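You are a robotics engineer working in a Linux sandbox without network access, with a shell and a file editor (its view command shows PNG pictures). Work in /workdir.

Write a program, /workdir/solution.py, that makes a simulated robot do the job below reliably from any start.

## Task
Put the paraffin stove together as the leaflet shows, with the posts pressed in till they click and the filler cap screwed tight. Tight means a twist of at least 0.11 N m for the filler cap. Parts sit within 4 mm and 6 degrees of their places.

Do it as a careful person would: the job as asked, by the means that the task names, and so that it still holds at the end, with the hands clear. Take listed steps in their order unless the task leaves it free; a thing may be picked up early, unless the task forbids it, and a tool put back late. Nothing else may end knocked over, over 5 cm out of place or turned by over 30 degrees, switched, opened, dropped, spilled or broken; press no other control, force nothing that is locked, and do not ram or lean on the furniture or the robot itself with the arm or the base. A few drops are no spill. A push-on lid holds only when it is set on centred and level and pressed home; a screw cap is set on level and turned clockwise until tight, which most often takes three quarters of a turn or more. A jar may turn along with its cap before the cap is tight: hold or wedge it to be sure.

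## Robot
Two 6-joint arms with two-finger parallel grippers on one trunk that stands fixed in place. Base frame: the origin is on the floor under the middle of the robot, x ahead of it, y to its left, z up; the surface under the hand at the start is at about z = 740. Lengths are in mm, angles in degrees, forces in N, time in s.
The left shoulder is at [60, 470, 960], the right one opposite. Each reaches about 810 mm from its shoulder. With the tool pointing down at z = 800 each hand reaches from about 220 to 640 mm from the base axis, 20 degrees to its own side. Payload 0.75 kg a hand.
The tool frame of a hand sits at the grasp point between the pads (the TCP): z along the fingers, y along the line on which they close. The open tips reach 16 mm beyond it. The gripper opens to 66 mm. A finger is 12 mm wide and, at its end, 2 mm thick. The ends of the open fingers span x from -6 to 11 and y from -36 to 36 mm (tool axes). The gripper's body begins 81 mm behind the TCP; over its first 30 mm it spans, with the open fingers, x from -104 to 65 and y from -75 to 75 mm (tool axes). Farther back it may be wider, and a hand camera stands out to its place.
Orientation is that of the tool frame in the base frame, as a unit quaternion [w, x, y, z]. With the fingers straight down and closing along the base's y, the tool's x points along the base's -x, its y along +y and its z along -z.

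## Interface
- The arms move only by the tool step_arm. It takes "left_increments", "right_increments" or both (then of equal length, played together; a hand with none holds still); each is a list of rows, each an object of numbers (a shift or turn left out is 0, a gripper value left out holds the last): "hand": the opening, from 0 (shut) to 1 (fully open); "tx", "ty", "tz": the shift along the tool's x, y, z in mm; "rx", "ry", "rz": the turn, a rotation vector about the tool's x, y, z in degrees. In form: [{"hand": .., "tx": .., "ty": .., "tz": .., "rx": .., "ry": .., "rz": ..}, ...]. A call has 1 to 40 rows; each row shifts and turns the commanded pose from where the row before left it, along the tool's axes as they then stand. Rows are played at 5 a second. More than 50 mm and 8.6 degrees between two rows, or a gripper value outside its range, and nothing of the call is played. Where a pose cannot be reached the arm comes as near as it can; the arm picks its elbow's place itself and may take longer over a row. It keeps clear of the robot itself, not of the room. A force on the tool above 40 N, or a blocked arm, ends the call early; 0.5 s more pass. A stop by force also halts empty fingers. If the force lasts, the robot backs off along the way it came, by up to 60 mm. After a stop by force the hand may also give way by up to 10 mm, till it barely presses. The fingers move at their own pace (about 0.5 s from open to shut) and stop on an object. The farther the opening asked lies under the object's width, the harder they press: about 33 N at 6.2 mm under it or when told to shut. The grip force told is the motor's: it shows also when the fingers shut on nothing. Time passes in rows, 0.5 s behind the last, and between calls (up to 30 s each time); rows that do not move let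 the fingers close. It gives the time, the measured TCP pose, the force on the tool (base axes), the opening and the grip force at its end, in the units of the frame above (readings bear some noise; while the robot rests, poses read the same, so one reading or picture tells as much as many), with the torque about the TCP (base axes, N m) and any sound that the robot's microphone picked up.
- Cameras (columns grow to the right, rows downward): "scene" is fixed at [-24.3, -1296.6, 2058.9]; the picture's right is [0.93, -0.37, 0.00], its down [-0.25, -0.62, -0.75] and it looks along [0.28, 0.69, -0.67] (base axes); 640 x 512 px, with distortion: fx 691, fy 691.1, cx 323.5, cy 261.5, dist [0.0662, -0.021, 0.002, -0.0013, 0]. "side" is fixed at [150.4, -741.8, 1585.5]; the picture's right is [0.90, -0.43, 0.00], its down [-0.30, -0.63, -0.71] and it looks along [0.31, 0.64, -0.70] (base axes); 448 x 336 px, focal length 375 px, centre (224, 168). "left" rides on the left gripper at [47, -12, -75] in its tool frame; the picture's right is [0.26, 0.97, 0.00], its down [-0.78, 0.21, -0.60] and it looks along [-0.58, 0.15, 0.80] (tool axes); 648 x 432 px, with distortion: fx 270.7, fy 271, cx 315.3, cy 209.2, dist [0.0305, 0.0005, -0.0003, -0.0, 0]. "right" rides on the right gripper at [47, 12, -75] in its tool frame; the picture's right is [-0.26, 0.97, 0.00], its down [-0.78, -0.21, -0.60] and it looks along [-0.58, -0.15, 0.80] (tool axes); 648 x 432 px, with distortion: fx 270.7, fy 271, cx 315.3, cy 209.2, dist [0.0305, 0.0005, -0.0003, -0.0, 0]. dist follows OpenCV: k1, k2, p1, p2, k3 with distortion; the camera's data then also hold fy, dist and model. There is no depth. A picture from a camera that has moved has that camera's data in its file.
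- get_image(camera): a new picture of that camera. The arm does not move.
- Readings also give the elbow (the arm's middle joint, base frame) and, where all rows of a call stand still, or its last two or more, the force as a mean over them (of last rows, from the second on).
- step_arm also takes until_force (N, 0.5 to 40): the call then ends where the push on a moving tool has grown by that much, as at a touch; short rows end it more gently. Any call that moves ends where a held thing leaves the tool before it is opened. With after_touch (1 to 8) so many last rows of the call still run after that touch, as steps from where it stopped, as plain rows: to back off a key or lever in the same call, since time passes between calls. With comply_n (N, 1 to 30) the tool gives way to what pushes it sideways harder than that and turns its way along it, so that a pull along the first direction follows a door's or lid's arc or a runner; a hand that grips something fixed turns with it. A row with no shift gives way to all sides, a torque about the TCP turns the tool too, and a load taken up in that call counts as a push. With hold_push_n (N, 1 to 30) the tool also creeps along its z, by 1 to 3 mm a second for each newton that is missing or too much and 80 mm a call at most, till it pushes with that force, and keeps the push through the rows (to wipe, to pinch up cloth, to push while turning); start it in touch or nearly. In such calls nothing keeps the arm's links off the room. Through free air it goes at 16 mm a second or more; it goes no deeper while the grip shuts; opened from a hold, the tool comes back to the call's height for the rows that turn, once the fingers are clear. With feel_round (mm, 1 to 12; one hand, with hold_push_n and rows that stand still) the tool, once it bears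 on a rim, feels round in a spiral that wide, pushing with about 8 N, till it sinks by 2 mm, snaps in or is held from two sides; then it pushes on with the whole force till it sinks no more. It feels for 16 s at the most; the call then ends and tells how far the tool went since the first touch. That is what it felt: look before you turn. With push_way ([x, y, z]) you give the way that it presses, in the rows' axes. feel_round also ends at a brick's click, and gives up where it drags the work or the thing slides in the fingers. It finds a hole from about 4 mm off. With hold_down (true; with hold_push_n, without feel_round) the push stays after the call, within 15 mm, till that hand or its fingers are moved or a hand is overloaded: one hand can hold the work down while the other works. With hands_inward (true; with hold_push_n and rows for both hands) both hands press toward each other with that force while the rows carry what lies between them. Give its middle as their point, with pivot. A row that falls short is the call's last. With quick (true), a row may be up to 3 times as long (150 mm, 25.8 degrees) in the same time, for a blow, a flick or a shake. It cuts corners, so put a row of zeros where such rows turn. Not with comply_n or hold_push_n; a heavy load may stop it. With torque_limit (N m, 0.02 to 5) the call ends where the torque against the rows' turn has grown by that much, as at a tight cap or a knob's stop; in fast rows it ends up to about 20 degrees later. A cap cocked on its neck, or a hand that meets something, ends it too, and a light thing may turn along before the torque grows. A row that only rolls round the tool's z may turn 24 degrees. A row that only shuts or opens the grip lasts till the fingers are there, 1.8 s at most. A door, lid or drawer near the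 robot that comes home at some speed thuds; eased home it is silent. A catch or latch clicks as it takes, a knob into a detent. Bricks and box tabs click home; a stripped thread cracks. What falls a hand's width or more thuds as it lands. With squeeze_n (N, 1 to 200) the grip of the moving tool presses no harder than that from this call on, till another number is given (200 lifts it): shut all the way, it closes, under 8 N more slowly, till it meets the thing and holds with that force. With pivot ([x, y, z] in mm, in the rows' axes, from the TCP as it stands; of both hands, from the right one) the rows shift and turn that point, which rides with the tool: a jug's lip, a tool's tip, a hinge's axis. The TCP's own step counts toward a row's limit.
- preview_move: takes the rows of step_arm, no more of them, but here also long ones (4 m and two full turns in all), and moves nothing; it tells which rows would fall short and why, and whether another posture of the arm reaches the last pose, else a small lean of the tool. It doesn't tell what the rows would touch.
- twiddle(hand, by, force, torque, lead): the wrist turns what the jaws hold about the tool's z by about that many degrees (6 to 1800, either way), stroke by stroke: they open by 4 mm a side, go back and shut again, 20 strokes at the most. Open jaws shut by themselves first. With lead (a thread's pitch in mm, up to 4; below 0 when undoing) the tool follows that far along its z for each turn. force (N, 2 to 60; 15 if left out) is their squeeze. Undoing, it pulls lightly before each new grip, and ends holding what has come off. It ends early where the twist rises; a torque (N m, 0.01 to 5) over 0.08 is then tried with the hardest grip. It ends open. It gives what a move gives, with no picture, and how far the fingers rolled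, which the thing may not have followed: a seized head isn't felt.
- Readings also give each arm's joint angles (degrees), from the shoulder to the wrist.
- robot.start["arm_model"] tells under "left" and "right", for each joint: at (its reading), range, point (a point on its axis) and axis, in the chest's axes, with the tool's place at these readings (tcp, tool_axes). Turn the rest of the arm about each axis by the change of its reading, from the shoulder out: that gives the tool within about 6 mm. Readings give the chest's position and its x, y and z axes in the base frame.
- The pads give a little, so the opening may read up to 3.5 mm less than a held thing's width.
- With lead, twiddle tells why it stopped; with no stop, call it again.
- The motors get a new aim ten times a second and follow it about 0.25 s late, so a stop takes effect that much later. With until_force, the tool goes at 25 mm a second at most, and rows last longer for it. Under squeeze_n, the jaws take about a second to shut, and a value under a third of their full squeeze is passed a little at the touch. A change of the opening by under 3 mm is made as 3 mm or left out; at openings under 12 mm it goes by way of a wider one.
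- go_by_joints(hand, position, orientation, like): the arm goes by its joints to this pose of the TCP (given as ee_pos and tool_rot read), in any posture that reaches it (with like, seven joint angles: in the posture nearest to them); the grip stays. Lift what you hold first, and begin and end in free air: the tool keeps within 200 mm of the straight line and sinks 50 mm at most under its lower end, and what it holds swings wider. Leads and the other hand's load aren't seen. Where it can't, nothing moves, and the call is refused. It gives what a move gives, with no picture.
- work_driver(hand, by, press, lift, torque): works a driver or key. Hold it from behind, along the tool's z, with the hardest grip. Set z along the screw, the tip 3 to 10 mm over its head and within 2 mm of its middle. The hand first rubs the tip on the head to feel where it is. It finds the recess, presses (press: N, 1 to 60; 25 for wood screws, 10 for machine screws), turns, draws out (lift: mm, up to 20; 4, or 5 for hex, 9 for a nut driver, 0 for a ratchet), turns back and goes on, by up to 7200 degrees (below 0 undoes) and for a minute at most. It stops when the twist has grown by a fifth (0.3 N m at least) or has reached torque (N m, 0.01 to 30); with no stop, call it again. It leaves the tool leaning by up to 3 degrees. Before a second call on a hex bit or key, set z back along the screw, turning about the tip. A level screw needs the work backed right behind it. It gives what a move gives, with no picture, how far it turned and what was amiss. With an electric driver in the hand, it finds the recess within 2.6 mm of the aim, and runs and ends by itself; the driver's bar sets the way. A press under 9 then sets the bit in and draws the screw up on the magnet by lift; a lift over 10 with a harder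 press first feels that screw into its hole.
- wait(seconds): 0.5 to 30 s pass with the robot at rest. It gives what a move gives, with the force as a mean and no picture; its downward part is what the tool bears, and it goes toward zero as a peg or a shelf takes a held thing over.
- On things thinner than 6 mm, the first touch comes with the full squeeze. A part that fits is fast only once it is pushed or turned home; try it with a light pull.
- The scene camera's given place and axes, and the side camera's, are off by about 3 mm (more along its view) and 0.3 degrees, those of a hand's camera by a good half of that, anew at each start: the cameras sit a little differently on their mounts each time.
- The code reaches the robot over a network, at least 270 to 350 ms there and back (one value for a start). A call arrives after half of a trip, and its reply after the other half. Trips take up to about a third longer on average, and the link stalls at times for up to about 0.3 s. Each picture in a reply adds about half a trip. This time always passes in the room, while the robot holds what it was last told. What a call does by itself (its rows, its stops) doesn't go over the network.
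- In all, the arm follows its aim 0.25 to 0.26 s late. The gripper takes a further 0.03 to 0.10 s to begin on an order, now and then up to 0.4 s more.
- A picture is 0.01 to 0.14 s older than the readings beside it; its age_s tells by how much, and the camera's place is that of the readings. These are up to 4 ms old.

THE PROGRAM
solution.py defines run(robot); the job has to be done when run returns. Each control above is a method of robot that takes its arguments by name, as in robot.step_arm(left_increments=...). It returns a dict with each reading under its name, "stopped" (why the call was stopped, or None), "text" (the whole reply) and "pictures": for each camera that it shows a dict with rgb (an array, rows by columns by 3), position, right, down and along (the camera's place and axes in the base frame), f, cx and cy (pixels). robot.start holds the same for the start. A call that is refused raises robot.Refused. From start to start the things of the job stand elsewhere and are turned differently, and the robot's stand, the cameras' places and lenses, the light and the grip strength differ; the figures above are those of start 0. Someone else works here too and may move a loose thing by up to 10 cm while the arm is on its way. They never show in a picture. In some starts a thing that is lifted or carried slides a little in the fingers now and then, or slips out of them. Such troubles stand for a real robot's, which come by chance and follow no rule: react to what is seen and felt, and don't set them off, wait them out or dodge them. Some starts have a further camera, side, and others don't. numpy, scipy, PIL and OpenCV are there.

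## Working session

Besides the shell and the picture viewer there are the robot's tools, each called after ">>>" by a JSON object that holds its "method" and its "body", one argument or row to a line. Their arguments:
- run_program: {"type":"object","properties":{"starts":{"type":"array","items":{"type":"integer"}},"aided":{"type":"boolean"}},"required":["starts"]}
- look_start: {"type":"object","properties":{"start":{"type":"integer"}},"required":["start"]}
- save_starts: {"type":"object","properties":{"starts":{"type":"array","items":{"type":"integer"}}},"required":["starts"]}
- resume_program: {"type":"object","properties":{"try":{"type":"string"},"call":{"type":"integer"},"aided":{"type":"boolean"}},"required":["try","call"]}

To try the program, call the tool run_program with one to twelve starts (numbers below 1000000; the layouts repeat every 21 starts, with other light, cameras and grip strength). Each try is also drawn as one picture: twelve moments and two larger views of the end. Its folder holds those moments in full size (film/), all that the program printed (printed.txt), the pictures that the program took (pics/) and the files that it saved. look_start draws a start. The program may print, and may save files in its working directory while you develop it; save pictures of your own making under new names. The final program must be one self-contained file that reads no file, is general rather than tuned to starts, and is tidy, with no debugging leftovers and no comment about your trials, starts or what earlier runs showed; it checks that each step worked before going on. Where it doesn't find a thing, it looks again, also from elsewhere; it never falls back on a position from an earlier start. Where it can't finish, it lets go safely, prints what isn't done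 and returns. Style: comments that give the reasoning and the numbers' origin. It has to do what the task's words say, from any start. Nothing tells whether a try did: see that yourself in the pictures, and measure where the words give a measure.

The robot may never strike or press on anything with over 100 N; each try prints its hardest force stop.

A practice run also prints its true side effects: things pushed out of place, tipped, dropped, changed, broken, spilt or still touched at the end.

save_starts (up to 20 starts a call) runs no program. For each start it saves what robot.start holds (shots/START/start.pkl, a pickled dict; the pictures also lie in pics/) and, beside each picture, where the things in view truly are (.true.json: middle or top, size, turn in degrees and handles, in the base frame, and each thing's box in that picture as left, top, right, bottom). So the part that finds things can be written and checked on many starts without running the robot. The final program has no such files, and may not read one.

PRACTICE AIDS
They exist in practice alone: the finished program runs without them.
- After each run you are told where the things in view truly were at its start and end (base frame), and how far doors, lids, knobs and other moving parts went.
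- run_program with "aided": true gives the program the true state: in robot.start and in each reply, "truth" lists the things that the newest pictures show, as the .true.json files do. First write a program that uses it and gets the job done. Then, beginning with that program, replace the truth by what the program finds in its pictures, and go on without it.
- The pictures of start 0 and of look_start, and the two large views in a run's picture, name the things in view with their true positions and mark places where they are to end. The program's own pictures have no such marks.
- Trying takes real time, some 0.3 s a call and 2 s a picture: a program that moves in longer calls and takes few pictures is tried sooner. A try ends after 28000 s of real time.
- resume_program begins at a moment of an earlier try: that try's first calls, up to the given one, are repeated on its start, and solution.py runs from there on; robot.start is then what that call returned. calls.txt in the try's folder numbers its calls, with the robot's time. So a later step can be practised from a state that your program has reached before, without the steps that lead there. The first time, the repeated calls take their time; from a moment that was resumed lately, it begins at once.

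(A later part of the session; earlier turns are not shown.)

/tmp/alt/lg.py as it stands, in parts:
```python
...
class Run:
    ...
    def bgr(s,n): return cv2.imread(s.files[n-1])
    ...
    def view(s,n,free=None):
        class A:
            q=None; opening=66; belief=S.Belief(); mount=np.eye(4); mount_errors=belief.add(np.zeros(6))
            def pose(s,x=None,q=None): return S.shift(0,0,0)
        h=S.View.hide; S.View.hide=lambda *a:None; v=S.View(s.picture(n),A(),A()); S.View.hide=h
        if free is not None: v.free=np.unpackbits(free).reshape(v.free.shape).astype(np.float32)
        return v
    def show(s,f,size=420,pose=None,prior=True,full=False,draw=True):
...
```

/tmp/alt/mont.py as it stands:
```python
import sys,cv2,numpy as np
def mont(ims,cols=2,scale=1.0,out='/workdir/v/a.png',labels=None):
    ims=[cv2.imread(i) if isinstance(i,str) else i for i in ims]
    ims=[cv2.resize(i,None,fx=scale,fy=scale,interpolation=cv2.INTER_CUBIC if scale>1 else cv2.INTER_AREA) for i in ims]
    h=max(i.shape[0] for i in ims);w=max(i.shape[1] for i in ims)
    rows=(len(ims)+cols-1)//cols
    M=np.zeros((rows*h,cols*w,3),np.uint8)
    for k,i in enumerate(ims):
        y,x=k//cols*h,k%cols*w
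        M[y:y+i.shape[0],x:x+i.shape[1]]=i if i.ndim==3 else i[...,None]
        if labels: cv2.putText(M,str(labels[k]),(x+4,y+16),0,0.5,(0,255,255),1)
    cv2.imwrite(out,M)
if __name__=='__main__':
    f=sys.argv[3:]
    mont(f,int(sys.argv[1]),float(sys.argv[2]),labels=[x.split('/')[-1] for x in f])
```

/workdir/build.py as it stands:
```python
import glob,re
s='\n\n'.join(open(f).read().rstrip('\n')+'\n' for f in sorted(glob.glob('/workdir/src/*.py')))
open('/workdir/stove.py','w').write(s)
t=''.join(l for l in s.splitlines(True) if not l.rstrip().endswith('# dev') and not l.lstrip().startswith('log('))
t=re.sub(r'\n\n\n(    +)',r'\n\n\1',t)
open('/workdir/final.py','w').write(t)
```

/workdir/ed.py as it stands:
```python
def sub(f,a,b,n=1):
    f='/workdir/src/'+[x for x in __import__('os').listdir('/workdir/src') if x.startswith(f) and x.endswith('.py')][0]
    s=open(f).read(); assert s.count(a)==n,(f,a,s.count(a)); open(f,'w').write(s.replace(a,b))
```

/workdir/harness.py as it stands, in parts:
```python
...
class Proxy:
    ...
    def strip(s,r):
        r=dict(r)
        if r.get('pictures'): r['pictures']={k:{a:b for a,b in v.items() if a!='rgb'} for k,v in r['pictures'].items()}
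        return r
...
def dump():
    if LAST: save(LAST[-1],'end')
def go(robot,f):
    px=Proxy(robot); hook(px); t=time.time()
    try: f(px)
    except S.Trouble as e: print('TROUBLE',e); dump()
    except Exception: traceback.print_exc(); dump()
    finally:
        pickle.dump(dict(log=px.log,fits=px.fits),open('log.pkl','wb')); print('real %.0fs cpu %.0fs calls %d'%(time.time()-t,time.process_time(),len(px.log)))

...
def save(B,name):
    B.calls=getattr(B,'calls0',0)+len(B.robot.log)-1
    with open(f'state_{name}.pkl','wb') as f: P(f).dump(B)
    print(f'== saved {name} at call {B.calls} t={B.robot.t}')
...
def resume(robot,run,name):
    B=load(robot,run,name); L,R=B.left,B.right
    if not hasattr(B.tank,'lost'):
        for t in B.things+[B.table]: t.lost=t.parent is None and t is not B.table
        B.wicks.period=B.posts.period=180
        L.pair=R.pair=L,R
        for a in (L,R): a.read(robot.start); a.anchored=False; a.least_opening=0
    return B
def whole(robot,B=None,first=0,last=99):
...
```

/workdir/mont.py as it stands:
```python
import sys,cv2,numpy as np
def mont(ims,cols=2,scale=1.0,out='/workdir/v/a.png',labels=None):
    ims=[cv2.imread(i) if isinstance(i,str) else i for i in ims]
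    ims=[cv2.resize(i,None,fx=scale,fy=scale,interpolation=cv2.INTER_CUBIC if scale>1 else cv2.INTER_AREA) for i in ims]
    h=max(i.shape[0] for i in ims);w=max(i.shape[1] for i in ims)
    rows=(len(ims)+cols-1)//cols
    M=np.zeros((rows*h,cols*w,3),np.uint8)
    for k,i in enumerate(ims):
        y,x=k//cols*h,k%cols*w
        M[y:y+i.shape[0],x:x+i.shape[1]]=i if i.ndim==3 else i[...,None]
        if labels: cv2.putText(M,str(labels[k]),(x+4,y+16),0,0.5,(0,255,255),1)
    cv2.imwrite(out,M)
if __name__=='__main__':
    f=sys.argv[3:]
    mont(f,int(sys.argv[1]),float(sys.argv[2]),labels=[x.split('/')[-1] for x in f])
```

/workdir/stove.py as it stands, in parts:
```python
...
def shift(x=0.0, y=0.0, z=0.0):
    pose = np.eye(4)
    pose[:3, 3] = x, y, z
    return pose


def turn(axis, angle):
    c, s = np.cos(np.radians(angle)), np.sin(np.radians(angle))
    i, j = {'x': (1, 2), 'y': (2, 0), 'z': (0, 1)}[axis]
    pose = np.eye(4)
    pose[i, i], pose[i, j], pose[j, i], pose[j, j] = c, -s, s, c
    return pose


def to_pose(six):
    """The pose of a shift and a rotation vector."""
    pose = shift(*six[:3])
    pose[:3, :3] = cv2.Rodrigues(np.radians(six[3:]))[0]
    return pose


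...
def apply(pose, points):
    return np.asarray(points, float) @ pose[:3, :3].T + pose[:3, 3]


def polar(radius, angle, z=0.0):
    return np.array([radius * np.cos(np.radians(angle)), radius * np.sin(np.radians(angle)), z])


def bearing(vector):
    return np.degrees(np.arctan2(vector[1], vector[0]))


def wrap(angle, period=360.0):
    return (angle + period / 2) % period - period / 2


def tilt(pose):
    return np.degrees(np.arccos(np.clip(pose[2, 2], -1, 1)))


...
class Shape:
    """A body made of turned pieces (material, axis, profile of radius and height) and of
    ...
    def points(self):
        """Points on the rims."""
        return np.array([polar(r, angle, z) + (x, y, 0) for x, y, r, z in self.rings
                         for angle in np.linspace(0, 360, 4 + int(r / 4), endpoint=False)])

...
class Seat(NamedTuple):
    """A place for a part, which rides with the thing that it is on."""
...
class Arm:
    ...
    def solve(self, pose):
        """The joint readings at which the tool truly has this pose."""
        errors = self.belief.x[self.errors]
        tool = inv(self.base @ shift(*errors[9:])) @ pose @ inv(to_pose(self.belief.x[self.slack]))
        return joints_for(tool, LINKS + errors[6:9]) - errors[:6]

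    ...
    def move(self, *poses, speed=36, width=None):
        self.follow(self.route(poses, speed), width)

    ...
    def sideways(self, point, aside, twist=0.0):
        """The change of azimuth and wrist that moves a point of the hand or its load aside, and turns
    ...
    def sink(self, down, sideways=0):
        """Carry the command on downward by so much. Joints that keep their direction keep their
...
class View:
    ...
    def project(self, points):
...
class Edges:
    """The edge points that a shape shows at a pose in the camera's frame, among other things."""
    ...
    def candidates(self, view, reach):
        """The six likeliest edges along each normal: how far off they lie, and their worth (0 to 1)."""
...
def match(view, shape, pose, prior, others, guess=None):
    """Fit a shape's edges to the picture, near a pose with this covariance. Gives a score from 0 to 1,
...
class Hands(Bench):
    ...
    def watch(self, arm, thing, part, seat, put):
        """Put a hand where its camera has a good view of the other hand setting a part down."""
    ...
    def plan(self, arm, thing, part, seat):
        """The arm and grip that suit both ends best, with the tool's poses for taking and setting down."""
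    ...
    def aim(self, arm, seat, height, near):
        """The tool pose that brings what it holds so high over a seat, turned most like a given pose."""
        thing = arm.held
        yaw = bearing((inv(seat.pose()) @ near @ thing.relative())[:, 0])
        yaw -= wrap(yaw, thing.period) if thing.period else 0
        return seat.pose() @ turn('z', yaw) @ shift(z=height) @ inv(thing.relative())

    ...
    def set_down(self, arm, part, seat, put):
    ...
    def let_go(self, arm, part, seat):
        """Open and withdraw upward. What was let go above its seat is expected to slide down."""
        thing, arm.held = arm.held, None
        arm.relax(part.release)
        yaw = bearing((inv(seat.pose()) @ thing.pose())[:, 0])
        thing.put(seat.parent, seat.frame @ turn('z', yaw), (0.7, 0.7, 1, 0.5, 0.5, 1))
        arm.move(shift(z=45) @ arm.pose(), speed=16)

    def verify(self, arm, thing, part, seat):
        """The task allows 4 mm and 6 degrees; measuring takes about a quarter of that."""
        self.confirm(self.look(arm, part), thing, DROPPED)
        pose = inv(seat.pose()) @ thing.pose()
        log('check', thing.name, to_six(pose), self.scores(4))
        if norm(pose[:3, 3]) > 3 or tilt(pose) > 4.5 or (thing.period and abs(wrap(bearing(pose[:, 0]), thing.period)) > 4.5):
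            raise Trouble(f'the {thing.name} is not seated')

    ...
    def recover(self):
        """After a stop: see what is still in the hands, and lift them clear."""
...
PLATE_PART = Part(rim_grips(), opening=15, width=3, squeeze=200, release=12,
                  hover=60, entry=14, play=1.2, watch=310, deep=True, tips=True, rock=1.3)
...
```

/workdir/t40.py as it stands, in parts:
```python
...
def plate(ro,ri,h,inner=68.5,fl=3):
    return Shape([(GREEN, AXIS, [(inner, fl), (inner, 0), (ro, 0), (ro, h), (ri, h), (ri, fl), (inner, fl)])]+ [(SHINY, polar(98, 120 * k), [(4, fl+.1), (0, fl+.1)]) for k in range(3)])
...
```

```bash
cd /workdir; for r in 033_start0 034_start0 036_start2 037_start5 037_start6 038_start7 038_start8; do echo "## $r"; awk '/plan drip plate/{p=1} /plan pot support/{p=0} p' runs/$r/printed.txt | grep -v "^miss\|evidence" | cut -c1-300 | head -24; done
```

```text
## 033_start0
## 034_start0
plan drip plate left 15.1 6.0 [ -3.  32. 118. -17.  32.   3.] [-31.  50.  43. -10.  85. -31.]
making room for right
grasp [-0.77 -0.07  1.59] opening 3.1 [0.56]
held drip plate [ 1.27 -1.37  1.28  0.69  0.01  2.06] [0.2, 0.21, 0.2, 0.39] [501.6   38.32  -3.64]
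  lower 0.9,0.5,3.4 0.4,0.1,1.3 -0.4,0.0,-0.8 -0.5,0.5,-4.6 -0.5,0.7,-14.1 -0.5,0.6,-14.2 -0.2,0.4,-14.6/4 0.1,0.7,-16.2/9 z -2.2 tilt 0.4 [-1.1  3.4  7.8]
check drip plate [-0.3  -0.29  1.27 -0.26  0.04 -0.36] [0.26, 0.16, 0.25, 0.62]
== saved plate at call 525 t=1059.0
## 036_start2
plan drip plate left 14.4 6.0 [  6.  30. 125. -18.  24.  -0.] [-33.  52.  40.  -9.  83. -36.]
grasp [ 0.07 -1.83 -2.75] opening 3.4 [0.62]
held drip plate [-1.09 -0.36 -0.49 -0.66 -0.67 -0.26] [0.56, 0.0, 0.34, 0.32] [509.9   27.78  -9.63]
  lower 1.8,2.5,3.5 -0.2,1.2,-0.5 -0.0,0.0,-0.0 1.0,-0.7,0.3 -2.6,0.9,-8.3 -1.5,-0.1,-5.8 0.6,0.1,-13.5 1.1,0.1,-16.0/6 z -2.0 tilt 0.3 [ 2.9 -1.9  5.6]
held drip plate [-1.16  0.14 -5.15  0.53  1.78 -0.88] [0.05, 0.02, 0.08, 0.35] [509.92  27.8   -9.61]
Trying again, as the drip plate did not go in.
held drip plate [-1.98  0.66  0.3   3.62  3.84 -0.34] [0.55, 0.0, 0.24, 0.31] [510.01  27.86  -9.61]
  lower 1.5,-0.5,15.6 -0.2,0.2,6.9 -0.4,1.1,3.0 -0.3,0.3,1.4 -0.4,-0.1,-1.5 -0.1,-0.5,-4.1 -0.8,-0.8,-9.6 0.5,-0.3,-12.1/5 z 1.9 tilt 0.5 [ 0.7 -1.3  3.4]
held drip plate [-2.22  0.75  0.08  4.15  3.84  0.02] [0.63, 0.0, 0.39, 0.32] [510.16  27.9   -9.61]
check drip plate [ 1.26 -0.71  0.99  0.23 -0.42 -0.2 ] [0.58, 0.0, 0.37, 0.49]
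== saved s5 at call 506 t=1008.0
## 037_start5
plan drip plate left 14.4 6.0 [  1.  31. 122.  -9.  25.  -3.] [-41.  41.  60.   1.  73. -60.]
grasp [ 0.61  0.82 -3.85] opening 2.4 [0.57, 0.56]
held drip plate [ 1.21  0.7   1.16 -4.65 -0.19  0.96] [0.02, 0.0, 0.32, 0.18] [487.35  35.96   3.79]
  lower -3.4,-1.3,1.1 -1.9,-0.1,-0.9 -1.4,0.3,-3.4 -1.7,0.1,-6.1 -0.9,-1.3,-7.1 -0.1,-0.4,-8.2 0.5,0.0,-8.9 -0.7,-0.8,-10.5 -0.8,-0.8,-13.6 0.1,-0.4,-15.9 z -1.9 tilt 0.3 [-1.3  0.3 -0.4]
held drip plate [ 1.5   0.69  0.81 -4.1   0.41  1.25] [0.01, 0.0, 0.32, 0.1] [486.73  36.47   4.07]
Trying again, as the tank is not where it should be.
Trying again, as the tank was not found.
Trying again, as the tank was not found.
Trying again, as the tank was not found.
Trying again, as the tank was not found.
TROUBLE the tank was not found
== saved end at call 721 t=1511.0
real 1661s cpu 92s calls 722
## 037_start6
plan drip plate left 14.8 6.0 [  1.  30. 123. -14.  26.  -7.] [-37.  40.  62.  -5.  75. -45.]
grasp [-1.24 -1.41 -2.13] opening 3.1 [0.54, 0.61]
held drip plate [-1.88  0.06  0.65 -0.03 -0.51 -2.25] [0.45, 0.0, 0.32, 0.33] [470.88  38.73  -3.38]
  lower 1.3,2.5,5.4 0.2,1.6,1.8 -0.5,-0.1,0.4 -0.8,-0.3,-3.1 0.8,-1.0,-2.9 1.6,-0.6,-4.9 -0.8,0.8,-9.0 -0.5,-0.4,-9.1 1.0,-1.0,-10.0 1.2,-0.6,-12.7/3 2.0,-0.3,-14.5/7 z -0.5 tilt 0.6 [0.8 0.7 5.3]
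held drip plate [-2.3   0.03 -1.86  0.39  0.43 -2.35] [0.49, 0.0, 0.07, 0.23] [471.09  38.95  -3.39]
check drip plate [ 0.59 -0.92  1.    0.24 -0.16  0.16] [0.47, 0.0, 0.37, 0.54]
== saved s5 at call 488 t=978.4
## 038_start7
plan drip plate left 13.9 6.0 [-39.  40. 105.  10.  39. -25.] [-45.  41.  61.   2.  74.  83.]
grasp [-0.8   0.17 -3.11] opening 3.2 [0.55, 0.51]
held drip plate [ 0.1  -0.17  1.96  3.51 -3.7   0.5 ] [0.54, 0.0, 0.05, 0.22] [517.52  37.54   3.12]
  lower 0.2,2.2,8.6 0.3,0.7,5.3 0.5,0.3,4.1 -0.3,0.7,0.8 0.3,-0.2,-2.1 0.4,-0.2,-4.6 -1.0,0.6,-7.9 -0.9,0.3,-9.6 0.7,0.5,-11.2 0.8,0.5,-12.7 0.5,0.4,-14.1/6 z -0.1 tilt 0.3 [0.6 0.2 4.3]
held drip plate [ 0.19 -0.01  1.62  2.73 -2.45  0.4 ] [0.53, 0.0, 0.32, 0.28] [517.61  37.42   3.01]
  highest side [2.56 1.62 0.98] 3.7
check drip plate [ 1.86 -0.31  0.79  0.26 -0.46  1.13] [0.55, 0.0, 0.36, 0.35]
== saved s5 at call 516 t=1015.7
## 038_start8
plan drip plate left 13.5 6.0 [-39.  43.  97.   6.  44. -35.] [-43.  43.  57.  -1.  75.  84.]
grasp [-3.83 -1.62 -4.6 ] opening 2.5 [0.53, 0.5]
held drip plate [-2.24  1.4  -1.4   8.18 -0.53  2.57] [0.02, 0.19, 0.33, 0.33] [533.38  39.8    4.7 ]
  lower -1.7,1.0,6.1 -0.5,0.2,4.6 -0.2,-0.3,3.7 0.8,-0.5,0.5 -0.0,0.2,-2.7 0.2,-0.1,-4.7 -0.5,1.3,-7.1 -0.4,0.8,-10.8 -0.2,0.6,-11.9 0.1,-1.3,-13.8/6 z 0.2 tilt 0.1 [-4.9  1.3  5.1]
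held drip plate [-2.14  0.92 -0.53  4.88  1.66  3.14] [0.05, 0.06, 0.34, 0.37] [533.5   39.42   4.74]
  highest side [ 1.48 -0.2   5.36] 8.4
Trying again, as the drip plate did not go in.
held drip plate [-2.57  1.75 -0.56  9.56  1.66  2.74] [0.01, 0.1, 0.34, 0.34] [533.61  39.58   4.68]
  lower -0.9,0.9,6.8 -1.1,1.0,5.7 -0.1,0.5,5.0 0.7,-0.5,3.7 1.0,-1.0,2.3 -0.7,0.4,-2.0 -1.5,1.6,-5.0 -1.4,1.1,-7.1 0.3,-1.1,-7.0 0.5,-1.0,-8.5 0.3,-0.3,-9.9 -0.0,-0.5,-12.3 0.4,-1.1,-12.9/6 z 1.1 tilt 0.2 [-0.9  1.   3.8]
held drip plate [-2.38  1.68 -0.96  8.24  2.61  3.14] [0.51, 0.0, 0.33, 0.19] [533.69  39.46   4.75]
  highest side [ 1.16 -0.02  3.33] 3.5
check drip plate [   1.29   -0.37    1.81    0.4    -0.11 -120.29] [0.5, 0.0, 0.36, 0.37]
== saved s5 at call 548 t=1097.5
```

```bash
cd /workdir; cat runs/03[5-8]*/printed.txt runs/04*/printed.txt | grep "^check" | python3 -c "
import sys,re,numpy as np,collections
np.set_printoptions(precision=2,suppress=True,linewidth=200)
D=collections.defaultdict(list)
for l in sys.stdin:
    n=l[6:l.index('[')].strip(); D[n].append([float(x) for x in l[l.index('[')+1:l.index(']')].split()][:5])
for n,v in D.items(): v=np.array(v); print(n,len(v),np.median(v,0),v.std(0))
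print(np.array(D['post']))
"
python3 - <<'E'
from lg import *
R=Run('042_start5'); F=[f for f in R.fits if f['name']=='drip plate' and f['score']>.25]
for i,f in enumerate(F[:24]): print(i,f['n'],f['arm'],round(f['score'],2),f['count'])
E
```

```text
filler cap 13 [-0.46  0.02 -0.05  0.03 -0.82] [0.2  0.27 0.32 0.34 0.19]
wick 48 [-0.08 -0.03 -0.6  -0.04 -0.09] [0.13 0.17 0.16 0.15 0.13]
narrow sleeve 6 [ 0.55  0.61  0.87 -0.07  0.  ] [0.19 0.35 0.18 0.08 0.11]
wide sleeve 6 [ 0.8   0.82  0.85 -0.08 -0.07] [0.61 0.69 0.27 0.08 0.17]
heat jacket 6 [ 1.13  0.57  0.58  0.07 -0.03] [1.11 1.42 1.26 1.26 0.43]
flame spreader 5 [ 0.42  0.52  0.95 -0.23  0.18] [0.13 0.55 0.17 0.19 0.04]
post 15 [ 0.28  0.07  0.77  0.12 -0.07] [0.26 0.25 0.46 0.18 0.17]
drip plate 7 [ 1.3  -0.4   1.    0.23 -0.42] [0.86 0.81 3.35 0.09 2.14]
pot support 4 [ 0.67  0.17  0.08  0.12 -0.1 ] [0.94 0.9  0.28 0.1  0.18]
[[ 0.28  0.05  0.86  0.05  0.01]
 [-0.11  0.26  0.52  0.08 -0.  ]
 [ 0.43 -0.54  0.33  0.12 -0.1 ]
 [ 0.68  0.45  0.92  0.21 -0.44]
 [ 0.49  0.16 -0.46 -0.15 -0.07]
 [ 0.35 -0.24  0.77  0.44  0.41]
 [ 0.46  0.18  1.07  0.1  -0.09]
 [ 0.    0.29  0.71  0.18 -0.07]
 [ 0.21  0.11  0.77  0.34 -0.23]
 [ 0.39  0.23  1.32  0.12 -0.09]
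 [ 0.09 -0.06  0.18 -0.16 -0.05]
 [-0.18 -0.09  0.76  0.45 -0.01]
 [ 0.32  0.03  1.35  0.09 -0.1 ]
 [ 0.24  0.07  1.11  0.    0.02]
 [-0.29 -0.33  1.15  0.34  0.12]]
0 1 left 0.55 60
1 1 left 0.55 60
2 2 left 0.6 43
3 2 left 0.6 43
4 4 left 0.26 45
5 3 right 0.3 257
6 4 left 0.31 40
7 4 left 0.31 40
8 5 right 0.33 244
9 6 left 0.39 40
10 5 right 0.33 246
11 6 left 0.4 40
12 6 left 0.41 39
13 5 right 0.33 244
14 7 right 0.37 262
15 8 left 0.42 31
16 7 right 0.37 262
17 8 left 0.43 30
18 8 left 0.43 30
19 7 right 0.37 262
20 9 right 0.37 261
21 10 left 0.42 78
22 9 right 0.37 261
23 10 left 0.41 78
```

```bash
cd /workdir; python3 - <<'E'
from lg import *
R=Run('042_start5'); F=[f for f in R.fits if f['name']=='drip plate' and f['score']>.25]
ims=[R.show(F[20],900,prior=False),R.show(F[20],900,prior=False,draw=False)]
cv2.imwrite('v/a.png',np.hstack([i[150:800] for i in ims]))
cv2.imwrite('v/b.png',np.hstack([cv2.resize(R.bgr(n),None,fx=1.4,fy=1.4,interpolation=cv2.INTER_CUBIC) for n in (6,10)]))
E
```

```text
(no output)
```

View /workdir/v/a.png

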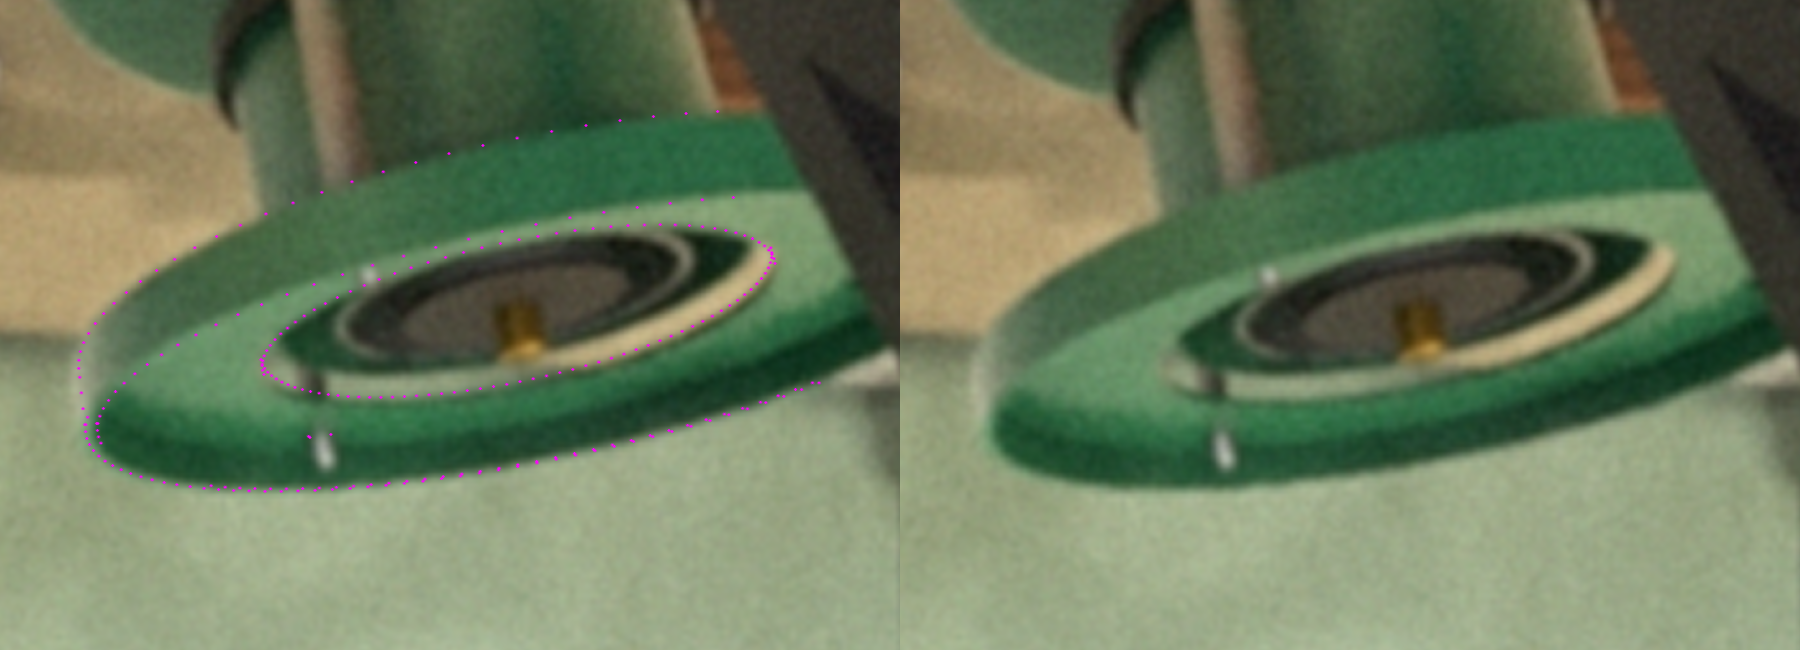

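View /workdir/v/b.png

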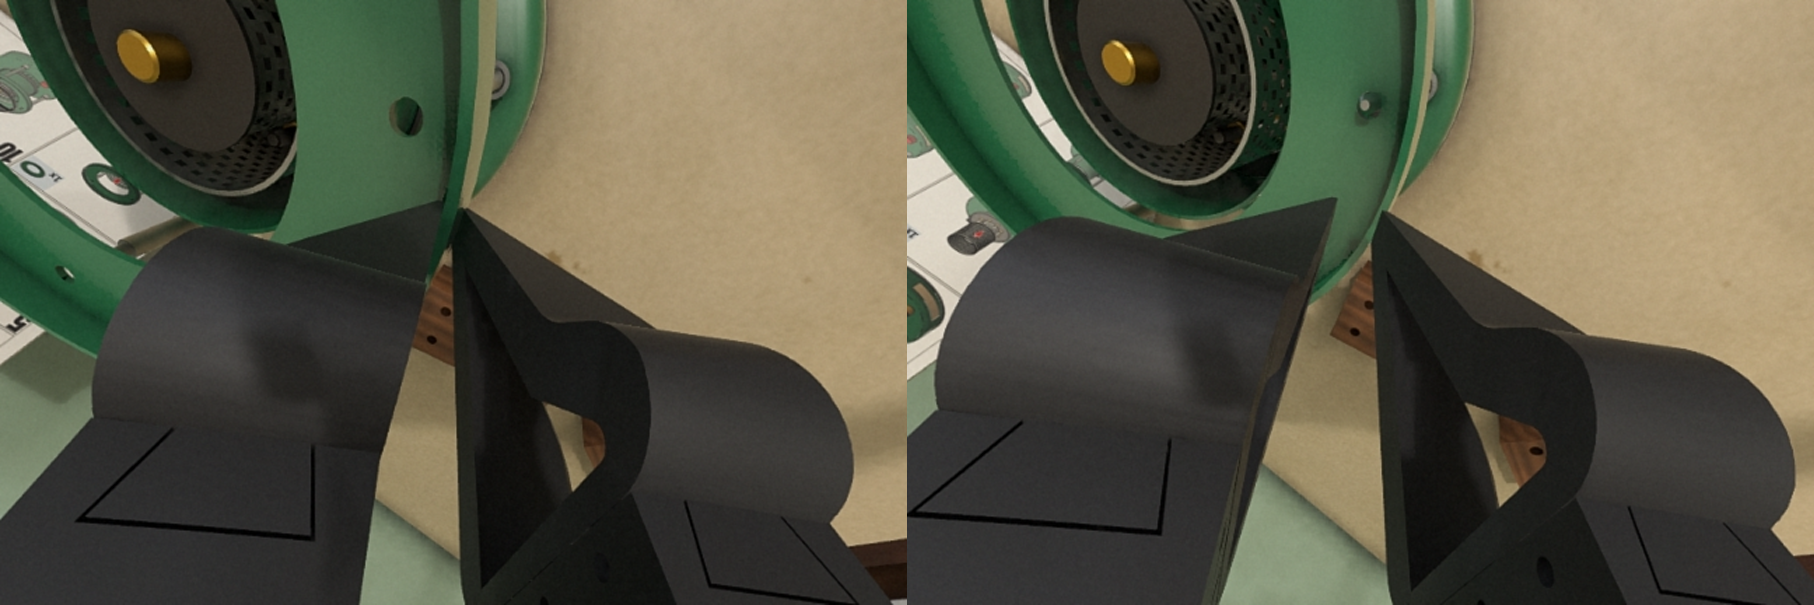

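```bash
cd /workdir; cat > t50.py <<'E'
from lg import *
import sys
D=[]
for r in ('036_start2','037_start6','038_start7','038_start8','040_start5','042_start5'):
    R=Run(r); seen=set()
    for f in R.fits[::-1]:
        if f['name']=='drip plate' and f['score']>.3 and f['n'] not in seen and len(seen)<14:
            seen.add(f['n']); D.append((r,f,R.view(f['n'],f['free'])))
print(len(D),[(r[-1],f['n'],f['arm'][0],f.get('count')) for r,f,v in D])
import pickle; pickle.dump([(r,f['n']) for r,f,v in D],open('v/plates.pkl','wb'))
names='Ro H wall Rb zb Ri floor hole'.split(); p0=np.array([116.5,17,3,115,2,68.5,3,4])
def shape(p):
    Ro,H,wall,Rb,zb,Ri,fl,hole=p
    return S.Shape([(S.GREEN,S.AXIS,[(Ri,fl),(Ri,0),(Rb,0),(Ro,zb),(Ro,H),(Ro-wall,H),(Ro-wall,fl),(Ri,fl)])]+[(S.SHINY,S.polar(98,120*k),[(hole,fl+.1),(0,fl+.1)]) for k in range(3)])
def resid(p):
    sh=shape(p); out={}; sc=[]
    for r,f,v in D:
        s,c,ch,info=S.match(v,sh,f['pose'],f['prior'],f['others'],f['change']); sc.append(s)
        T=f['pose']@S.to_pose(ch); E=S.Edges(v,sh,T,f['others'])
        if len(E.points)<12: continue
        off,w=E.candidates(v,4); k=(w/(1+(off/2.5)**2)).argmax(1); off=off[np.arange(len(k)),k]; w=w[np.arange(len(k)),k]
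        rad=np.hypot(*E.points[:,:2].T); er=np.c_[E.points[:,:2]/rad[:,None],0*rad]
        J=np.stack([((v.project(S.apply(T,E.points+.01*d))-E.pixels)*E.normals).sum(1)*100 for d in (er,np.array([0,0,1.]))],1)
        for i in range(len(k)):
            key=(round(rad[i],1),round(E.points[i,2],1)) if abs(rad[i]-98)>8 else 'hole'
            out.setdefault(key,[]).append((*J[i],off[i],w[i]))
    print(np.round(p,1),'score',np.mean(sc).round(3))
    for key,a in sorted(out.items(),key=str):
        a=np.array(a)
        if len(a)<40 or key=='hole': continue
        x=np.zeros(2)
        for _ in range(10):
            w=a[:,3]/(1+((a[:,2]-a[:,:2]@x)/.8)**2)**2; x=np.linalg.solve(a[:,:2].T*w@a[:,:2]+np.eye(2),a[:,:2].T@(w*a[:,2]))
        print('  ',key,len(a),'dr,dz',x,'w',w.mean().round(2))
if __name__=='__main__':
    resid(np.array([116.5,17,3,116.4,.1,68.5,3,4])); resid(p0); resid(np.array([116.5,17,3,113,4,68.5,3,4]));resid(np.array([116.5,17,3,112,14,68.5,3,4]))
E
python3 t50.py
```

```text
83 [('2', 17, 'l', None), ('2', 16, 'r', None), ('2', 15, 'l', None), ('2', 14, 'r', None), ('2', 13, 'l', None), ('2', 11, 'l', None), ('2', 10, 'r', None), ('2', 9, 'l', None), ('2', 8, 'r', None), ('2', 7, 'l', None), ('2', 5, 'l', None), ('2', 3, 'l', None), ('2', 2, 'r', None), ('2', 1, 'l', None), ('6', 121, 'r', None), ('6', 120, 'l', None), ('6', 118, 'l', None), ('6', 117, 'r', None), ('6', 116, 'l', None), ('6', 114, 'l', None), ('6', 113, 'r', None), ('6', 110, 'l', None), ('6', 109, 'r', None), ('6', 108, 'l', None), ('6', 21, 'l', None), ('6', 20, 'l', None), ('6', 18, 'l', None), ('6', 19, 'l', None), ('7', 126, 'r', 103), ('7', 125, 'l', 240), ('7', 123, 'l', 236), ('7', 122, 'r', 84), ('7', 121, 'l', 202), ('7', 119, 'l', 118), ('7', 118, 'r', 262), ('7', 116, 'r',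 263), ('7', 113, 'l', 141), ('7', 21, 'l', 63), ('7', 20, 'l', 96), ('7', 18, 'l', 181), ('7', 19, 'l', 344), ('8', 130, 'l', 241), ('8', 128, 'l', 229), ('8', 127, 'r', 87), ('8', 126, 'l', 211), ('8', 124, 'l', 130), ('8', 123, 'r', 264), ('8', 121, 'r', 261), ('8', 120, 'l', 83), ('8', 119, 'r', 241), ('8', 118, 'l', 57), ('8', 117, 'r', 261), ('8', 116, 'l', 79), ('8', 115, 'r', 239), ('8', 114, 'l', 140), ('5', 15, 'r', 264), ('5', 16, 'l', 104), ('5', 13, 'r', 255), ('5', 14, 'l', 29), ('5', 12, 'l', 38), ('5', 11, 'r', 265), ('5', 9, 'r', 230), ('5', 10, 'l', 28), ('5', 8, 'l', 41), ('5', 7, 'r', 261), ('5', 5, 'r', 229), ('5', 6, 'l', 30), ('5', 4, 'l', 47), ('5', 3, 'r', 265), ('5', 38, 'l', 116), ('5', 35, 'r', 262), ('5', 36, 'l', 65), ('5', 33, 'r', 238), ('5', 34, 'l', 94), ('5', 31, 'r', 278), ('5', 32, 'l', 89), ('5', 29, 'r', 264), ('5', 30, 'l', 56), ('5', 27, 'r', 245), ('5', 28, 'l', 90), ('5', 25, 'r', 256), ('5', 26, 'l', 86), ('5', 23, 'r', 266)]
[116.5  17.    3.  116.4   0.1  68.5   3.    4. ] score 0.39
   (np.float64(113.5), np.float64(17.0)) 2778 dr,dz [-0.08 -0.15] w 0.41
   (np.float64(116.4), np.float64(0.0)) 1520 dr,dz [0.18 0.23] w 0.43
   (np.float64(116.5), np.float64(0.1)) 1538 dr,dz [0.08 0.12] w 0.43
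   (np.float64(116.5), np.float64(17.0)) 2491 dr,dz [ 0.12 -0.47] w 0.35
   (np.float64(68.5), np.float64(0.0)) 3208 dr,dz [0.08 0.19] w 0.48
   (np.float64(68.5), np.float64(3.0)) 2379 dr,dz [0.12 0.13] w 0.43
[116.5  17.    3.  115.    2.   68.5   3.    4. ] score 0.364
   (np.float64(113.5), np.float64(17.0)) 2768 dr,dz [-0.06 -0.14] w 0.45
   (np.float64(115.0), np.float64(0.0)) 1086 dr,dz [2.08 0.91] w 0.41
   (np.float64(116.5), np.float64(17.0)) 2487 dr,dz [ 0.13 -0.5 ] w 0.35
   (np.float64(116.5), np.float64(2.0)) 975 dr,dz [-0.03 -2.04] w 0.31
   (np.float64(116.5), np.float64(9.5)) 42 dr,dz [-0.02 -0.  ] w 0.28
   (np.float64(68.5), np.float64(0.0)) 3206 dr,dz [0.09 0.21] w 0.48
   (np.float64(68.5), np.float64(3.0)) 2377 dr,dz [0.15 0.18] w 0.41
[116.5  17.    3.  113.    4.   68.5   3.    4. ] score 0.361
   (np.float64(113.0), np.float64(0.0)) 883 dr,dz [0.82 0.  ] w 0.34
   (np.float64(113.5), np.float64(17.0)) 2766 dr,dz [-0.01 -0.02] w 0.46
   (np.float64(116.5), np.float64(17.0)) 2486 dr,dz [ 0.15 -0.52] w 0.34
   (np.float64(116.5), np.float64(4.0)) 994 dr,dz [ 0.09 -2.01] w 0.09
   (np.float64(68.5), np.float64(0.0)) 3217 dr,dz [0.09 0.23] w 0.48
   (np.float64(68.5), np.float64(3.0)) 2369 dr,dz [0.13 0.12] w 0.4
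[116.5  17.    3.  112.   14.   68.5   3.    4. ] score 0.362
   (np.float64(112.0), np.float64(0.0)) 1212 dr,dz [ 0.91 -0.19] w 0.24
   (np.float64(113.5), np.float64(17.0)) 2766 dr,dz [0.05 0.06] w 0.44
   (np.float64(113.5), np.float64(3.0)) 406 dr,dz [-0.21  0.03] w 0.04
   (np.float64(116.5), np.float64(14.0)) 779 dr,dz [0.07 2.56] w 0.5
   (np.float64(116.5), np.float64(17.0)) 2551 dr,dz [ 0.13 -0.52] w 0.36
   (np.float64(68.5), np.float64(0.0)) 3212 dr,dz [0.07 0.24] w 0.48
   (np.float64(68.5), np.float64(3.0)) 2365 dr,dz [0.14 0.11] w 0.39
```

```bash
cd /workdir; python3 - <<'E'
from lg import *
R=Run('042_start5'); 
F=[f for f in R.fits if f['name']=='drip plate']
seen={}
for f in F:
    if f['score']>seen.get(f['n'],{'score':-1})['score']: seen[f['n']]=f
for n,f in seen.items():
    T=f['cam']@f['pose']@S.to_pose(f['change']); print(n,f['call'],f['arm'],round(f['score'],2),T[:3,3],S.tilt(T).round(1))
R2=Run('040_start5')
def crop(R,n,c,hw,hh,k): 
    im=R.bgr(n)[max(0,c[1]-hh):c[1]+hh,max(0,c[0]-hw):c[0]+hw]; return cv2.resize(im,None,fx=k,fy=k,interpolation=cv2.INTER_CUBIC)
E
```

```text
1 2 left 0.55 [388.18 351.6  738.42] 0.0
2 12 left 0.6 [376.71 352.64 775.62] 4.5
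3 14 right 0.3 [484.98  32.1  956.14] 8.8
4 15 left 0.31 [489.83  29.11 959.45] 1.4
5 18 right 0.33 [490.81  29.11 940.53] 2.2
6 19 left 0.41 [489.12  28.58 941.67] 2.5
7 39 right 0.37 [491.29  27.29 916.51] 1.1
8 40 left 0.43 [491.11  27.73 916.93] 1.1
9 43 right 0.37 [492.29  29.23 914.34] 0.4
10 44 left 0.42 [491.33  28.13 915.5 ] 0.3
11 46 left 0.43 [491.44  28.04 915.76] 0.0
12 58 left 0.28 [489.36  29.67 938.43] 10.5
13 60 right 0.28 [487.36  25.53 967.59] 2.1
14 61 left 0.39 [489.43  26.67 967.97] 2.2
15 64 right 0.34 [487.49  28.67 942.16] 1.2
16 65 left 0.39 [487.02  29.53 942.94] 1.3
17 84 right 0.35 [490.61  28.16 920.95] 4.1
18 85 left 0.39 [490.5   28.99 921.19] 4.4
19 88 right 0.29 [488.67  30.93 964.78] 5.1
20 89 left 0.39 [488.93  30.79 964.82] 5.2
21 92 right 0.33 [489.86  28.15 945.22] 0.8
22 93 left 0.43 [489.55  29.26 945.64] 1.0
23 115 right 0.33 [495.33  32.36 927.33] 11.3
24 116 left 0.31 [490.08  29.86 928.93] 11.3
25 119 right 0.31 [484.99  32.51 955.28] 10.1
26 120 left 0.42 [486.11  31.76 955.17] 10.2
27 123 right 0.33 [485.98  27.56 950.72] 0.7
28 124 left 0.41 [489.17  30.56 950.31] 1.0
29 144 right 0.35 [492.53  30.7  927.12] 9.9
30 145 left 0.38 [490.17  30.26 927.76] 9.9
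31 148 right 0.31 [488.16  33.62 959.19] 7.2
32 149 left 0.42 [488.96  33.2  958.94] 7.3
33 152 right 0.33 [489.33  30.91 943.48] 2.1
34 153 left 0.42 [489.9   31.36 943.64] 2.3
35 175 right 0.32 [494.1   30.9  924.15] 11.2
36 176 left 0.35 [489.81  28.94 925.93] 11.2
37 179 right 0.29 [487.83  37.   944.6 ] 15.6
38 180 left 0.47 [485.81  37.67 945.46] 16.0
```

```bash
cd /workdir; python3 - <<'E'
from lg import *
R=Run('042_start5'); R2=Run('040_start5')
def crop(R,n):
    f=[f for f in R.fits if f['n']==n and f['name']=='drip plate'][-1]; return R.show(f,600,prior=False,draw=False)[130:470]
def full(R,n): return cv2.resize(R.bgr(n)[:260,:458],(600,340),interpolation=cv2.INTER_CUBIC)
cv2.imwrite('v/a.png',np.vstack([np.hstack([crop(R,7),crop(R,17),crop(R,23)]),np.hstack([full(R,8),full(R,18),full(R,24)]),np.hstack([crop(R2,5),crop(R2,9),crop(R2,13)]),np.hstack([full(R2,6),full(R2,10),full(R2,14)])]))
E
```

```text
(no output)
```

View /workdir/v/a.png

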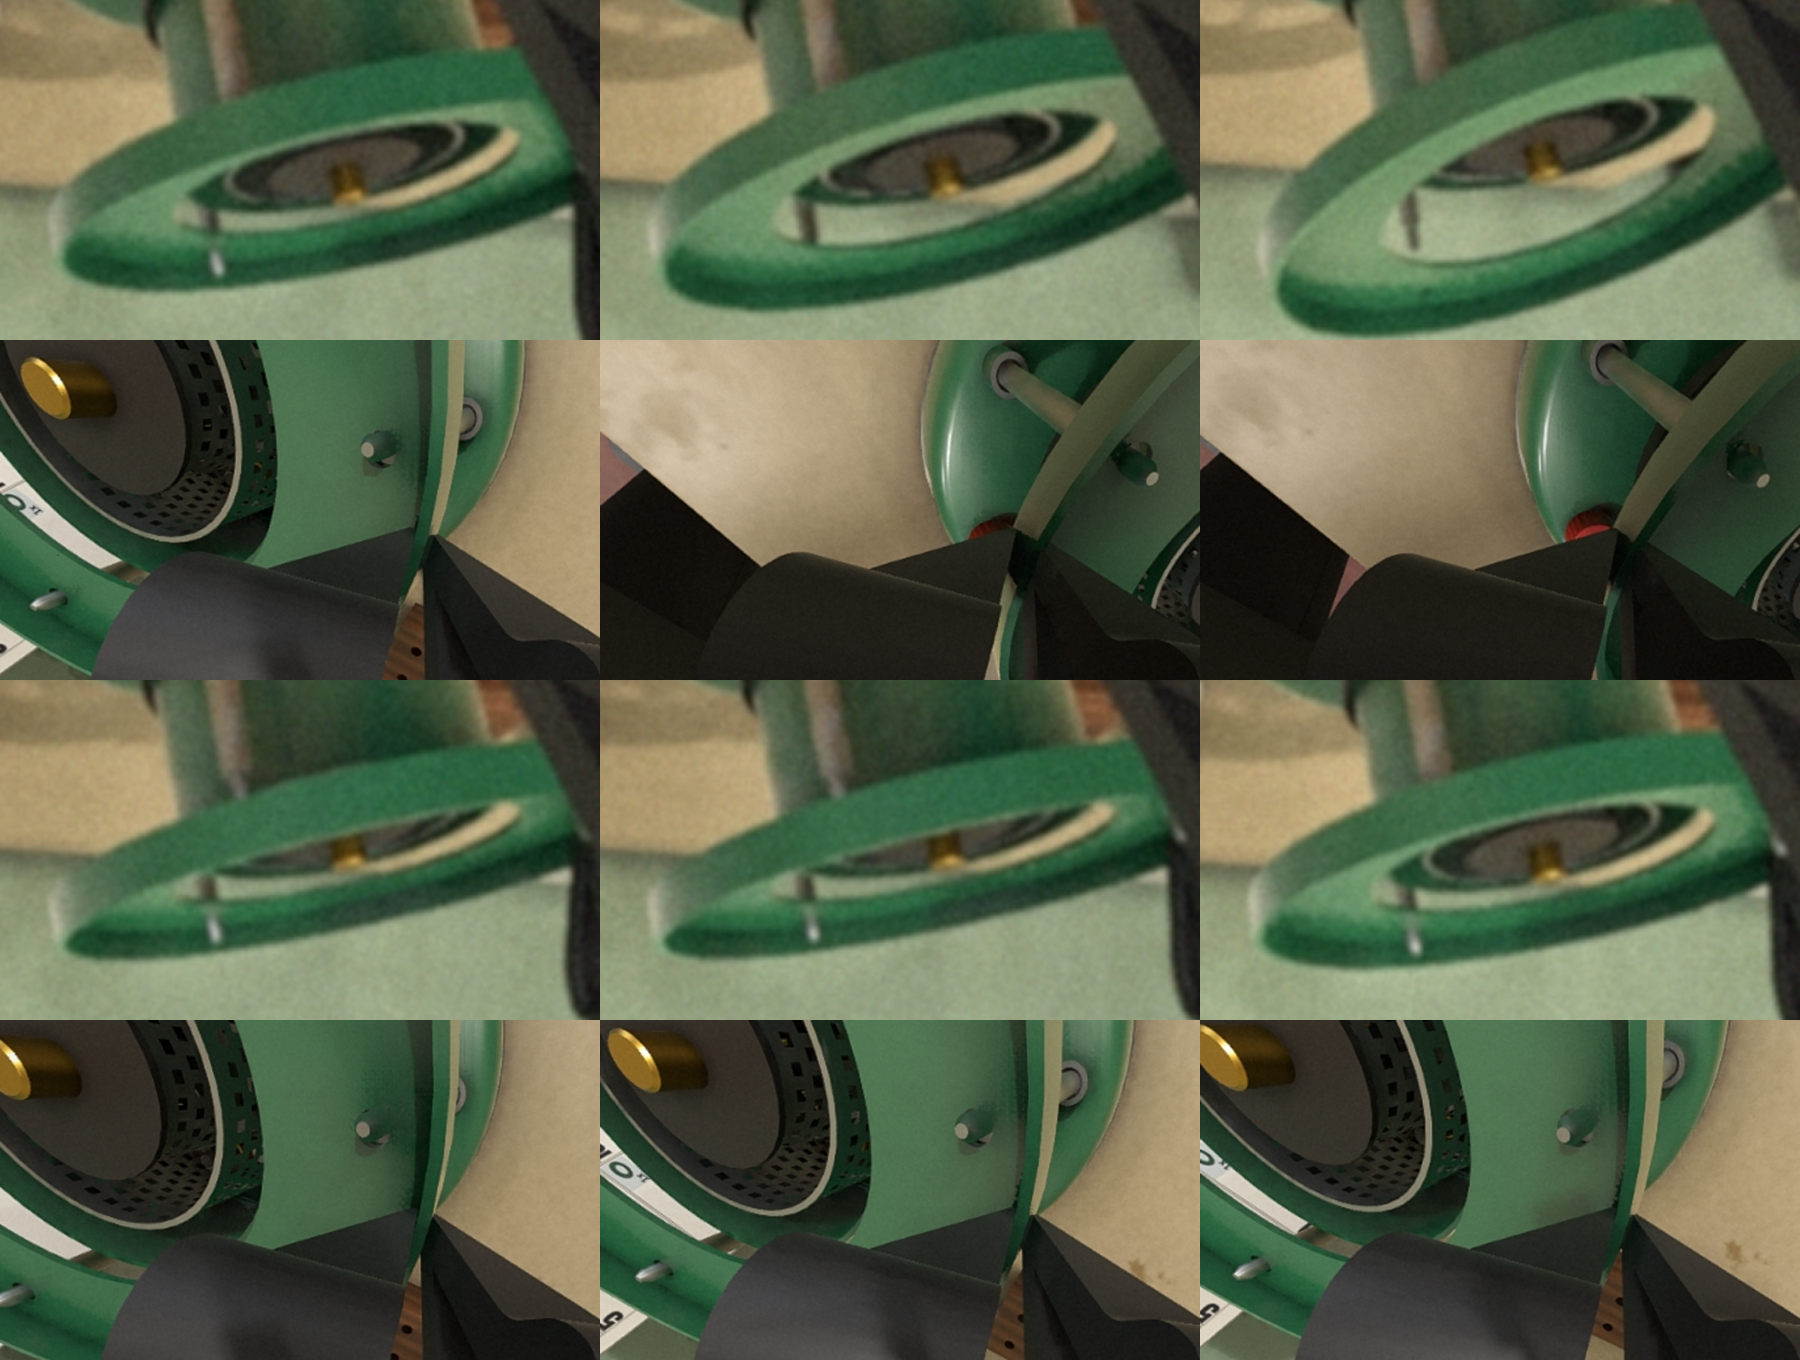

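```bash
cd /workdir; python3 - <<'E'
from ed import sub
sub('g','''            twist = -0.6 * wrap(bearing((inv(seat.pose()) @ thing.pose())[:, 0]), thing.period) if part.rock else 0
            trace[-1] += f'y{twist / -0.6:.1f}' if part.rock else ''  # dev
            arm.sink(down, arm.sideways(thing.pose()[:3, 3], aside, twist))
''','''            trace[-1] += f'y{wrap(bearing((inv(seat.pose()) @ thing.pose())[:, 0]), thing.period):.1f}' if thing.period else ''  # dev
            arm.sink(down, arm.sideways(thing.pose()[:3, 3], aside))
''')
sub('d','''    def sideways(self, point, aside, twist=0.0):
        """The change of azimuth and wrist that moves a point of the hand or its load aside, and turns
        an upright hand about that point."""
        pose = self.pose()
        aside = aside + (point - apply(pose @ turn('z', -twist) @ inv(pose), point))[:2]
''','''    def sideways(self, point, aside):
        """The change of azimuth and wrist that moves a point of the hand or its load aside."""
        pose = self.pose()
''')
sub('d','''        change[5] -= twist
''','')
E
python3 build.py
cat > solution.py <<'E'
import sys; sys.path.insert(0,'/workdir')
from harness import *
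def f(robot):
    B=resume(robot,'037_start5','s4'); L,R=B.left,B.right
    def truth(tag,name): print('TRUTH',tag,[(t['name'],t['centre'],t['yaw'],t['tilt']) for t in B.robot.truth if t['name'] in (name,'stove tank','tank')])
    seat=S.Seat(B.tank,S.shift(z=S.POST_FOOT+122))
    part=S.PLATE_PART._replace(stop=4)
    arm,take,put=B.plan(L,B.plate,part,seat); B.watch(R,B.plate,part,seat,put); B.take(L,B.plate,part,S.inv(B.plate.pose())@take)
    for k in range(12):
        p=part._replace(rock=(0,1.3)[k%2])
        try:
            B.set_down(L,p,seat,put); print('OK',k,p.rock); truth(k,'drip plate')
            if k<11: L.move(B.aim(L,seat,part.hover,put),speed=12)
        except S.Trouble as e:
            print('FAILED',k,p.rock,e); truth(k,'drip plate'); B.recover()
    B.let_go(L,part,seat); B.verify(L,B.plate,part,seat)
    B.tank.marks.append(B.plate); save(B,'s5')
    whole(robot,B,6)
def run(robot): go(robot,f)
E
```

```text
(no output)
```

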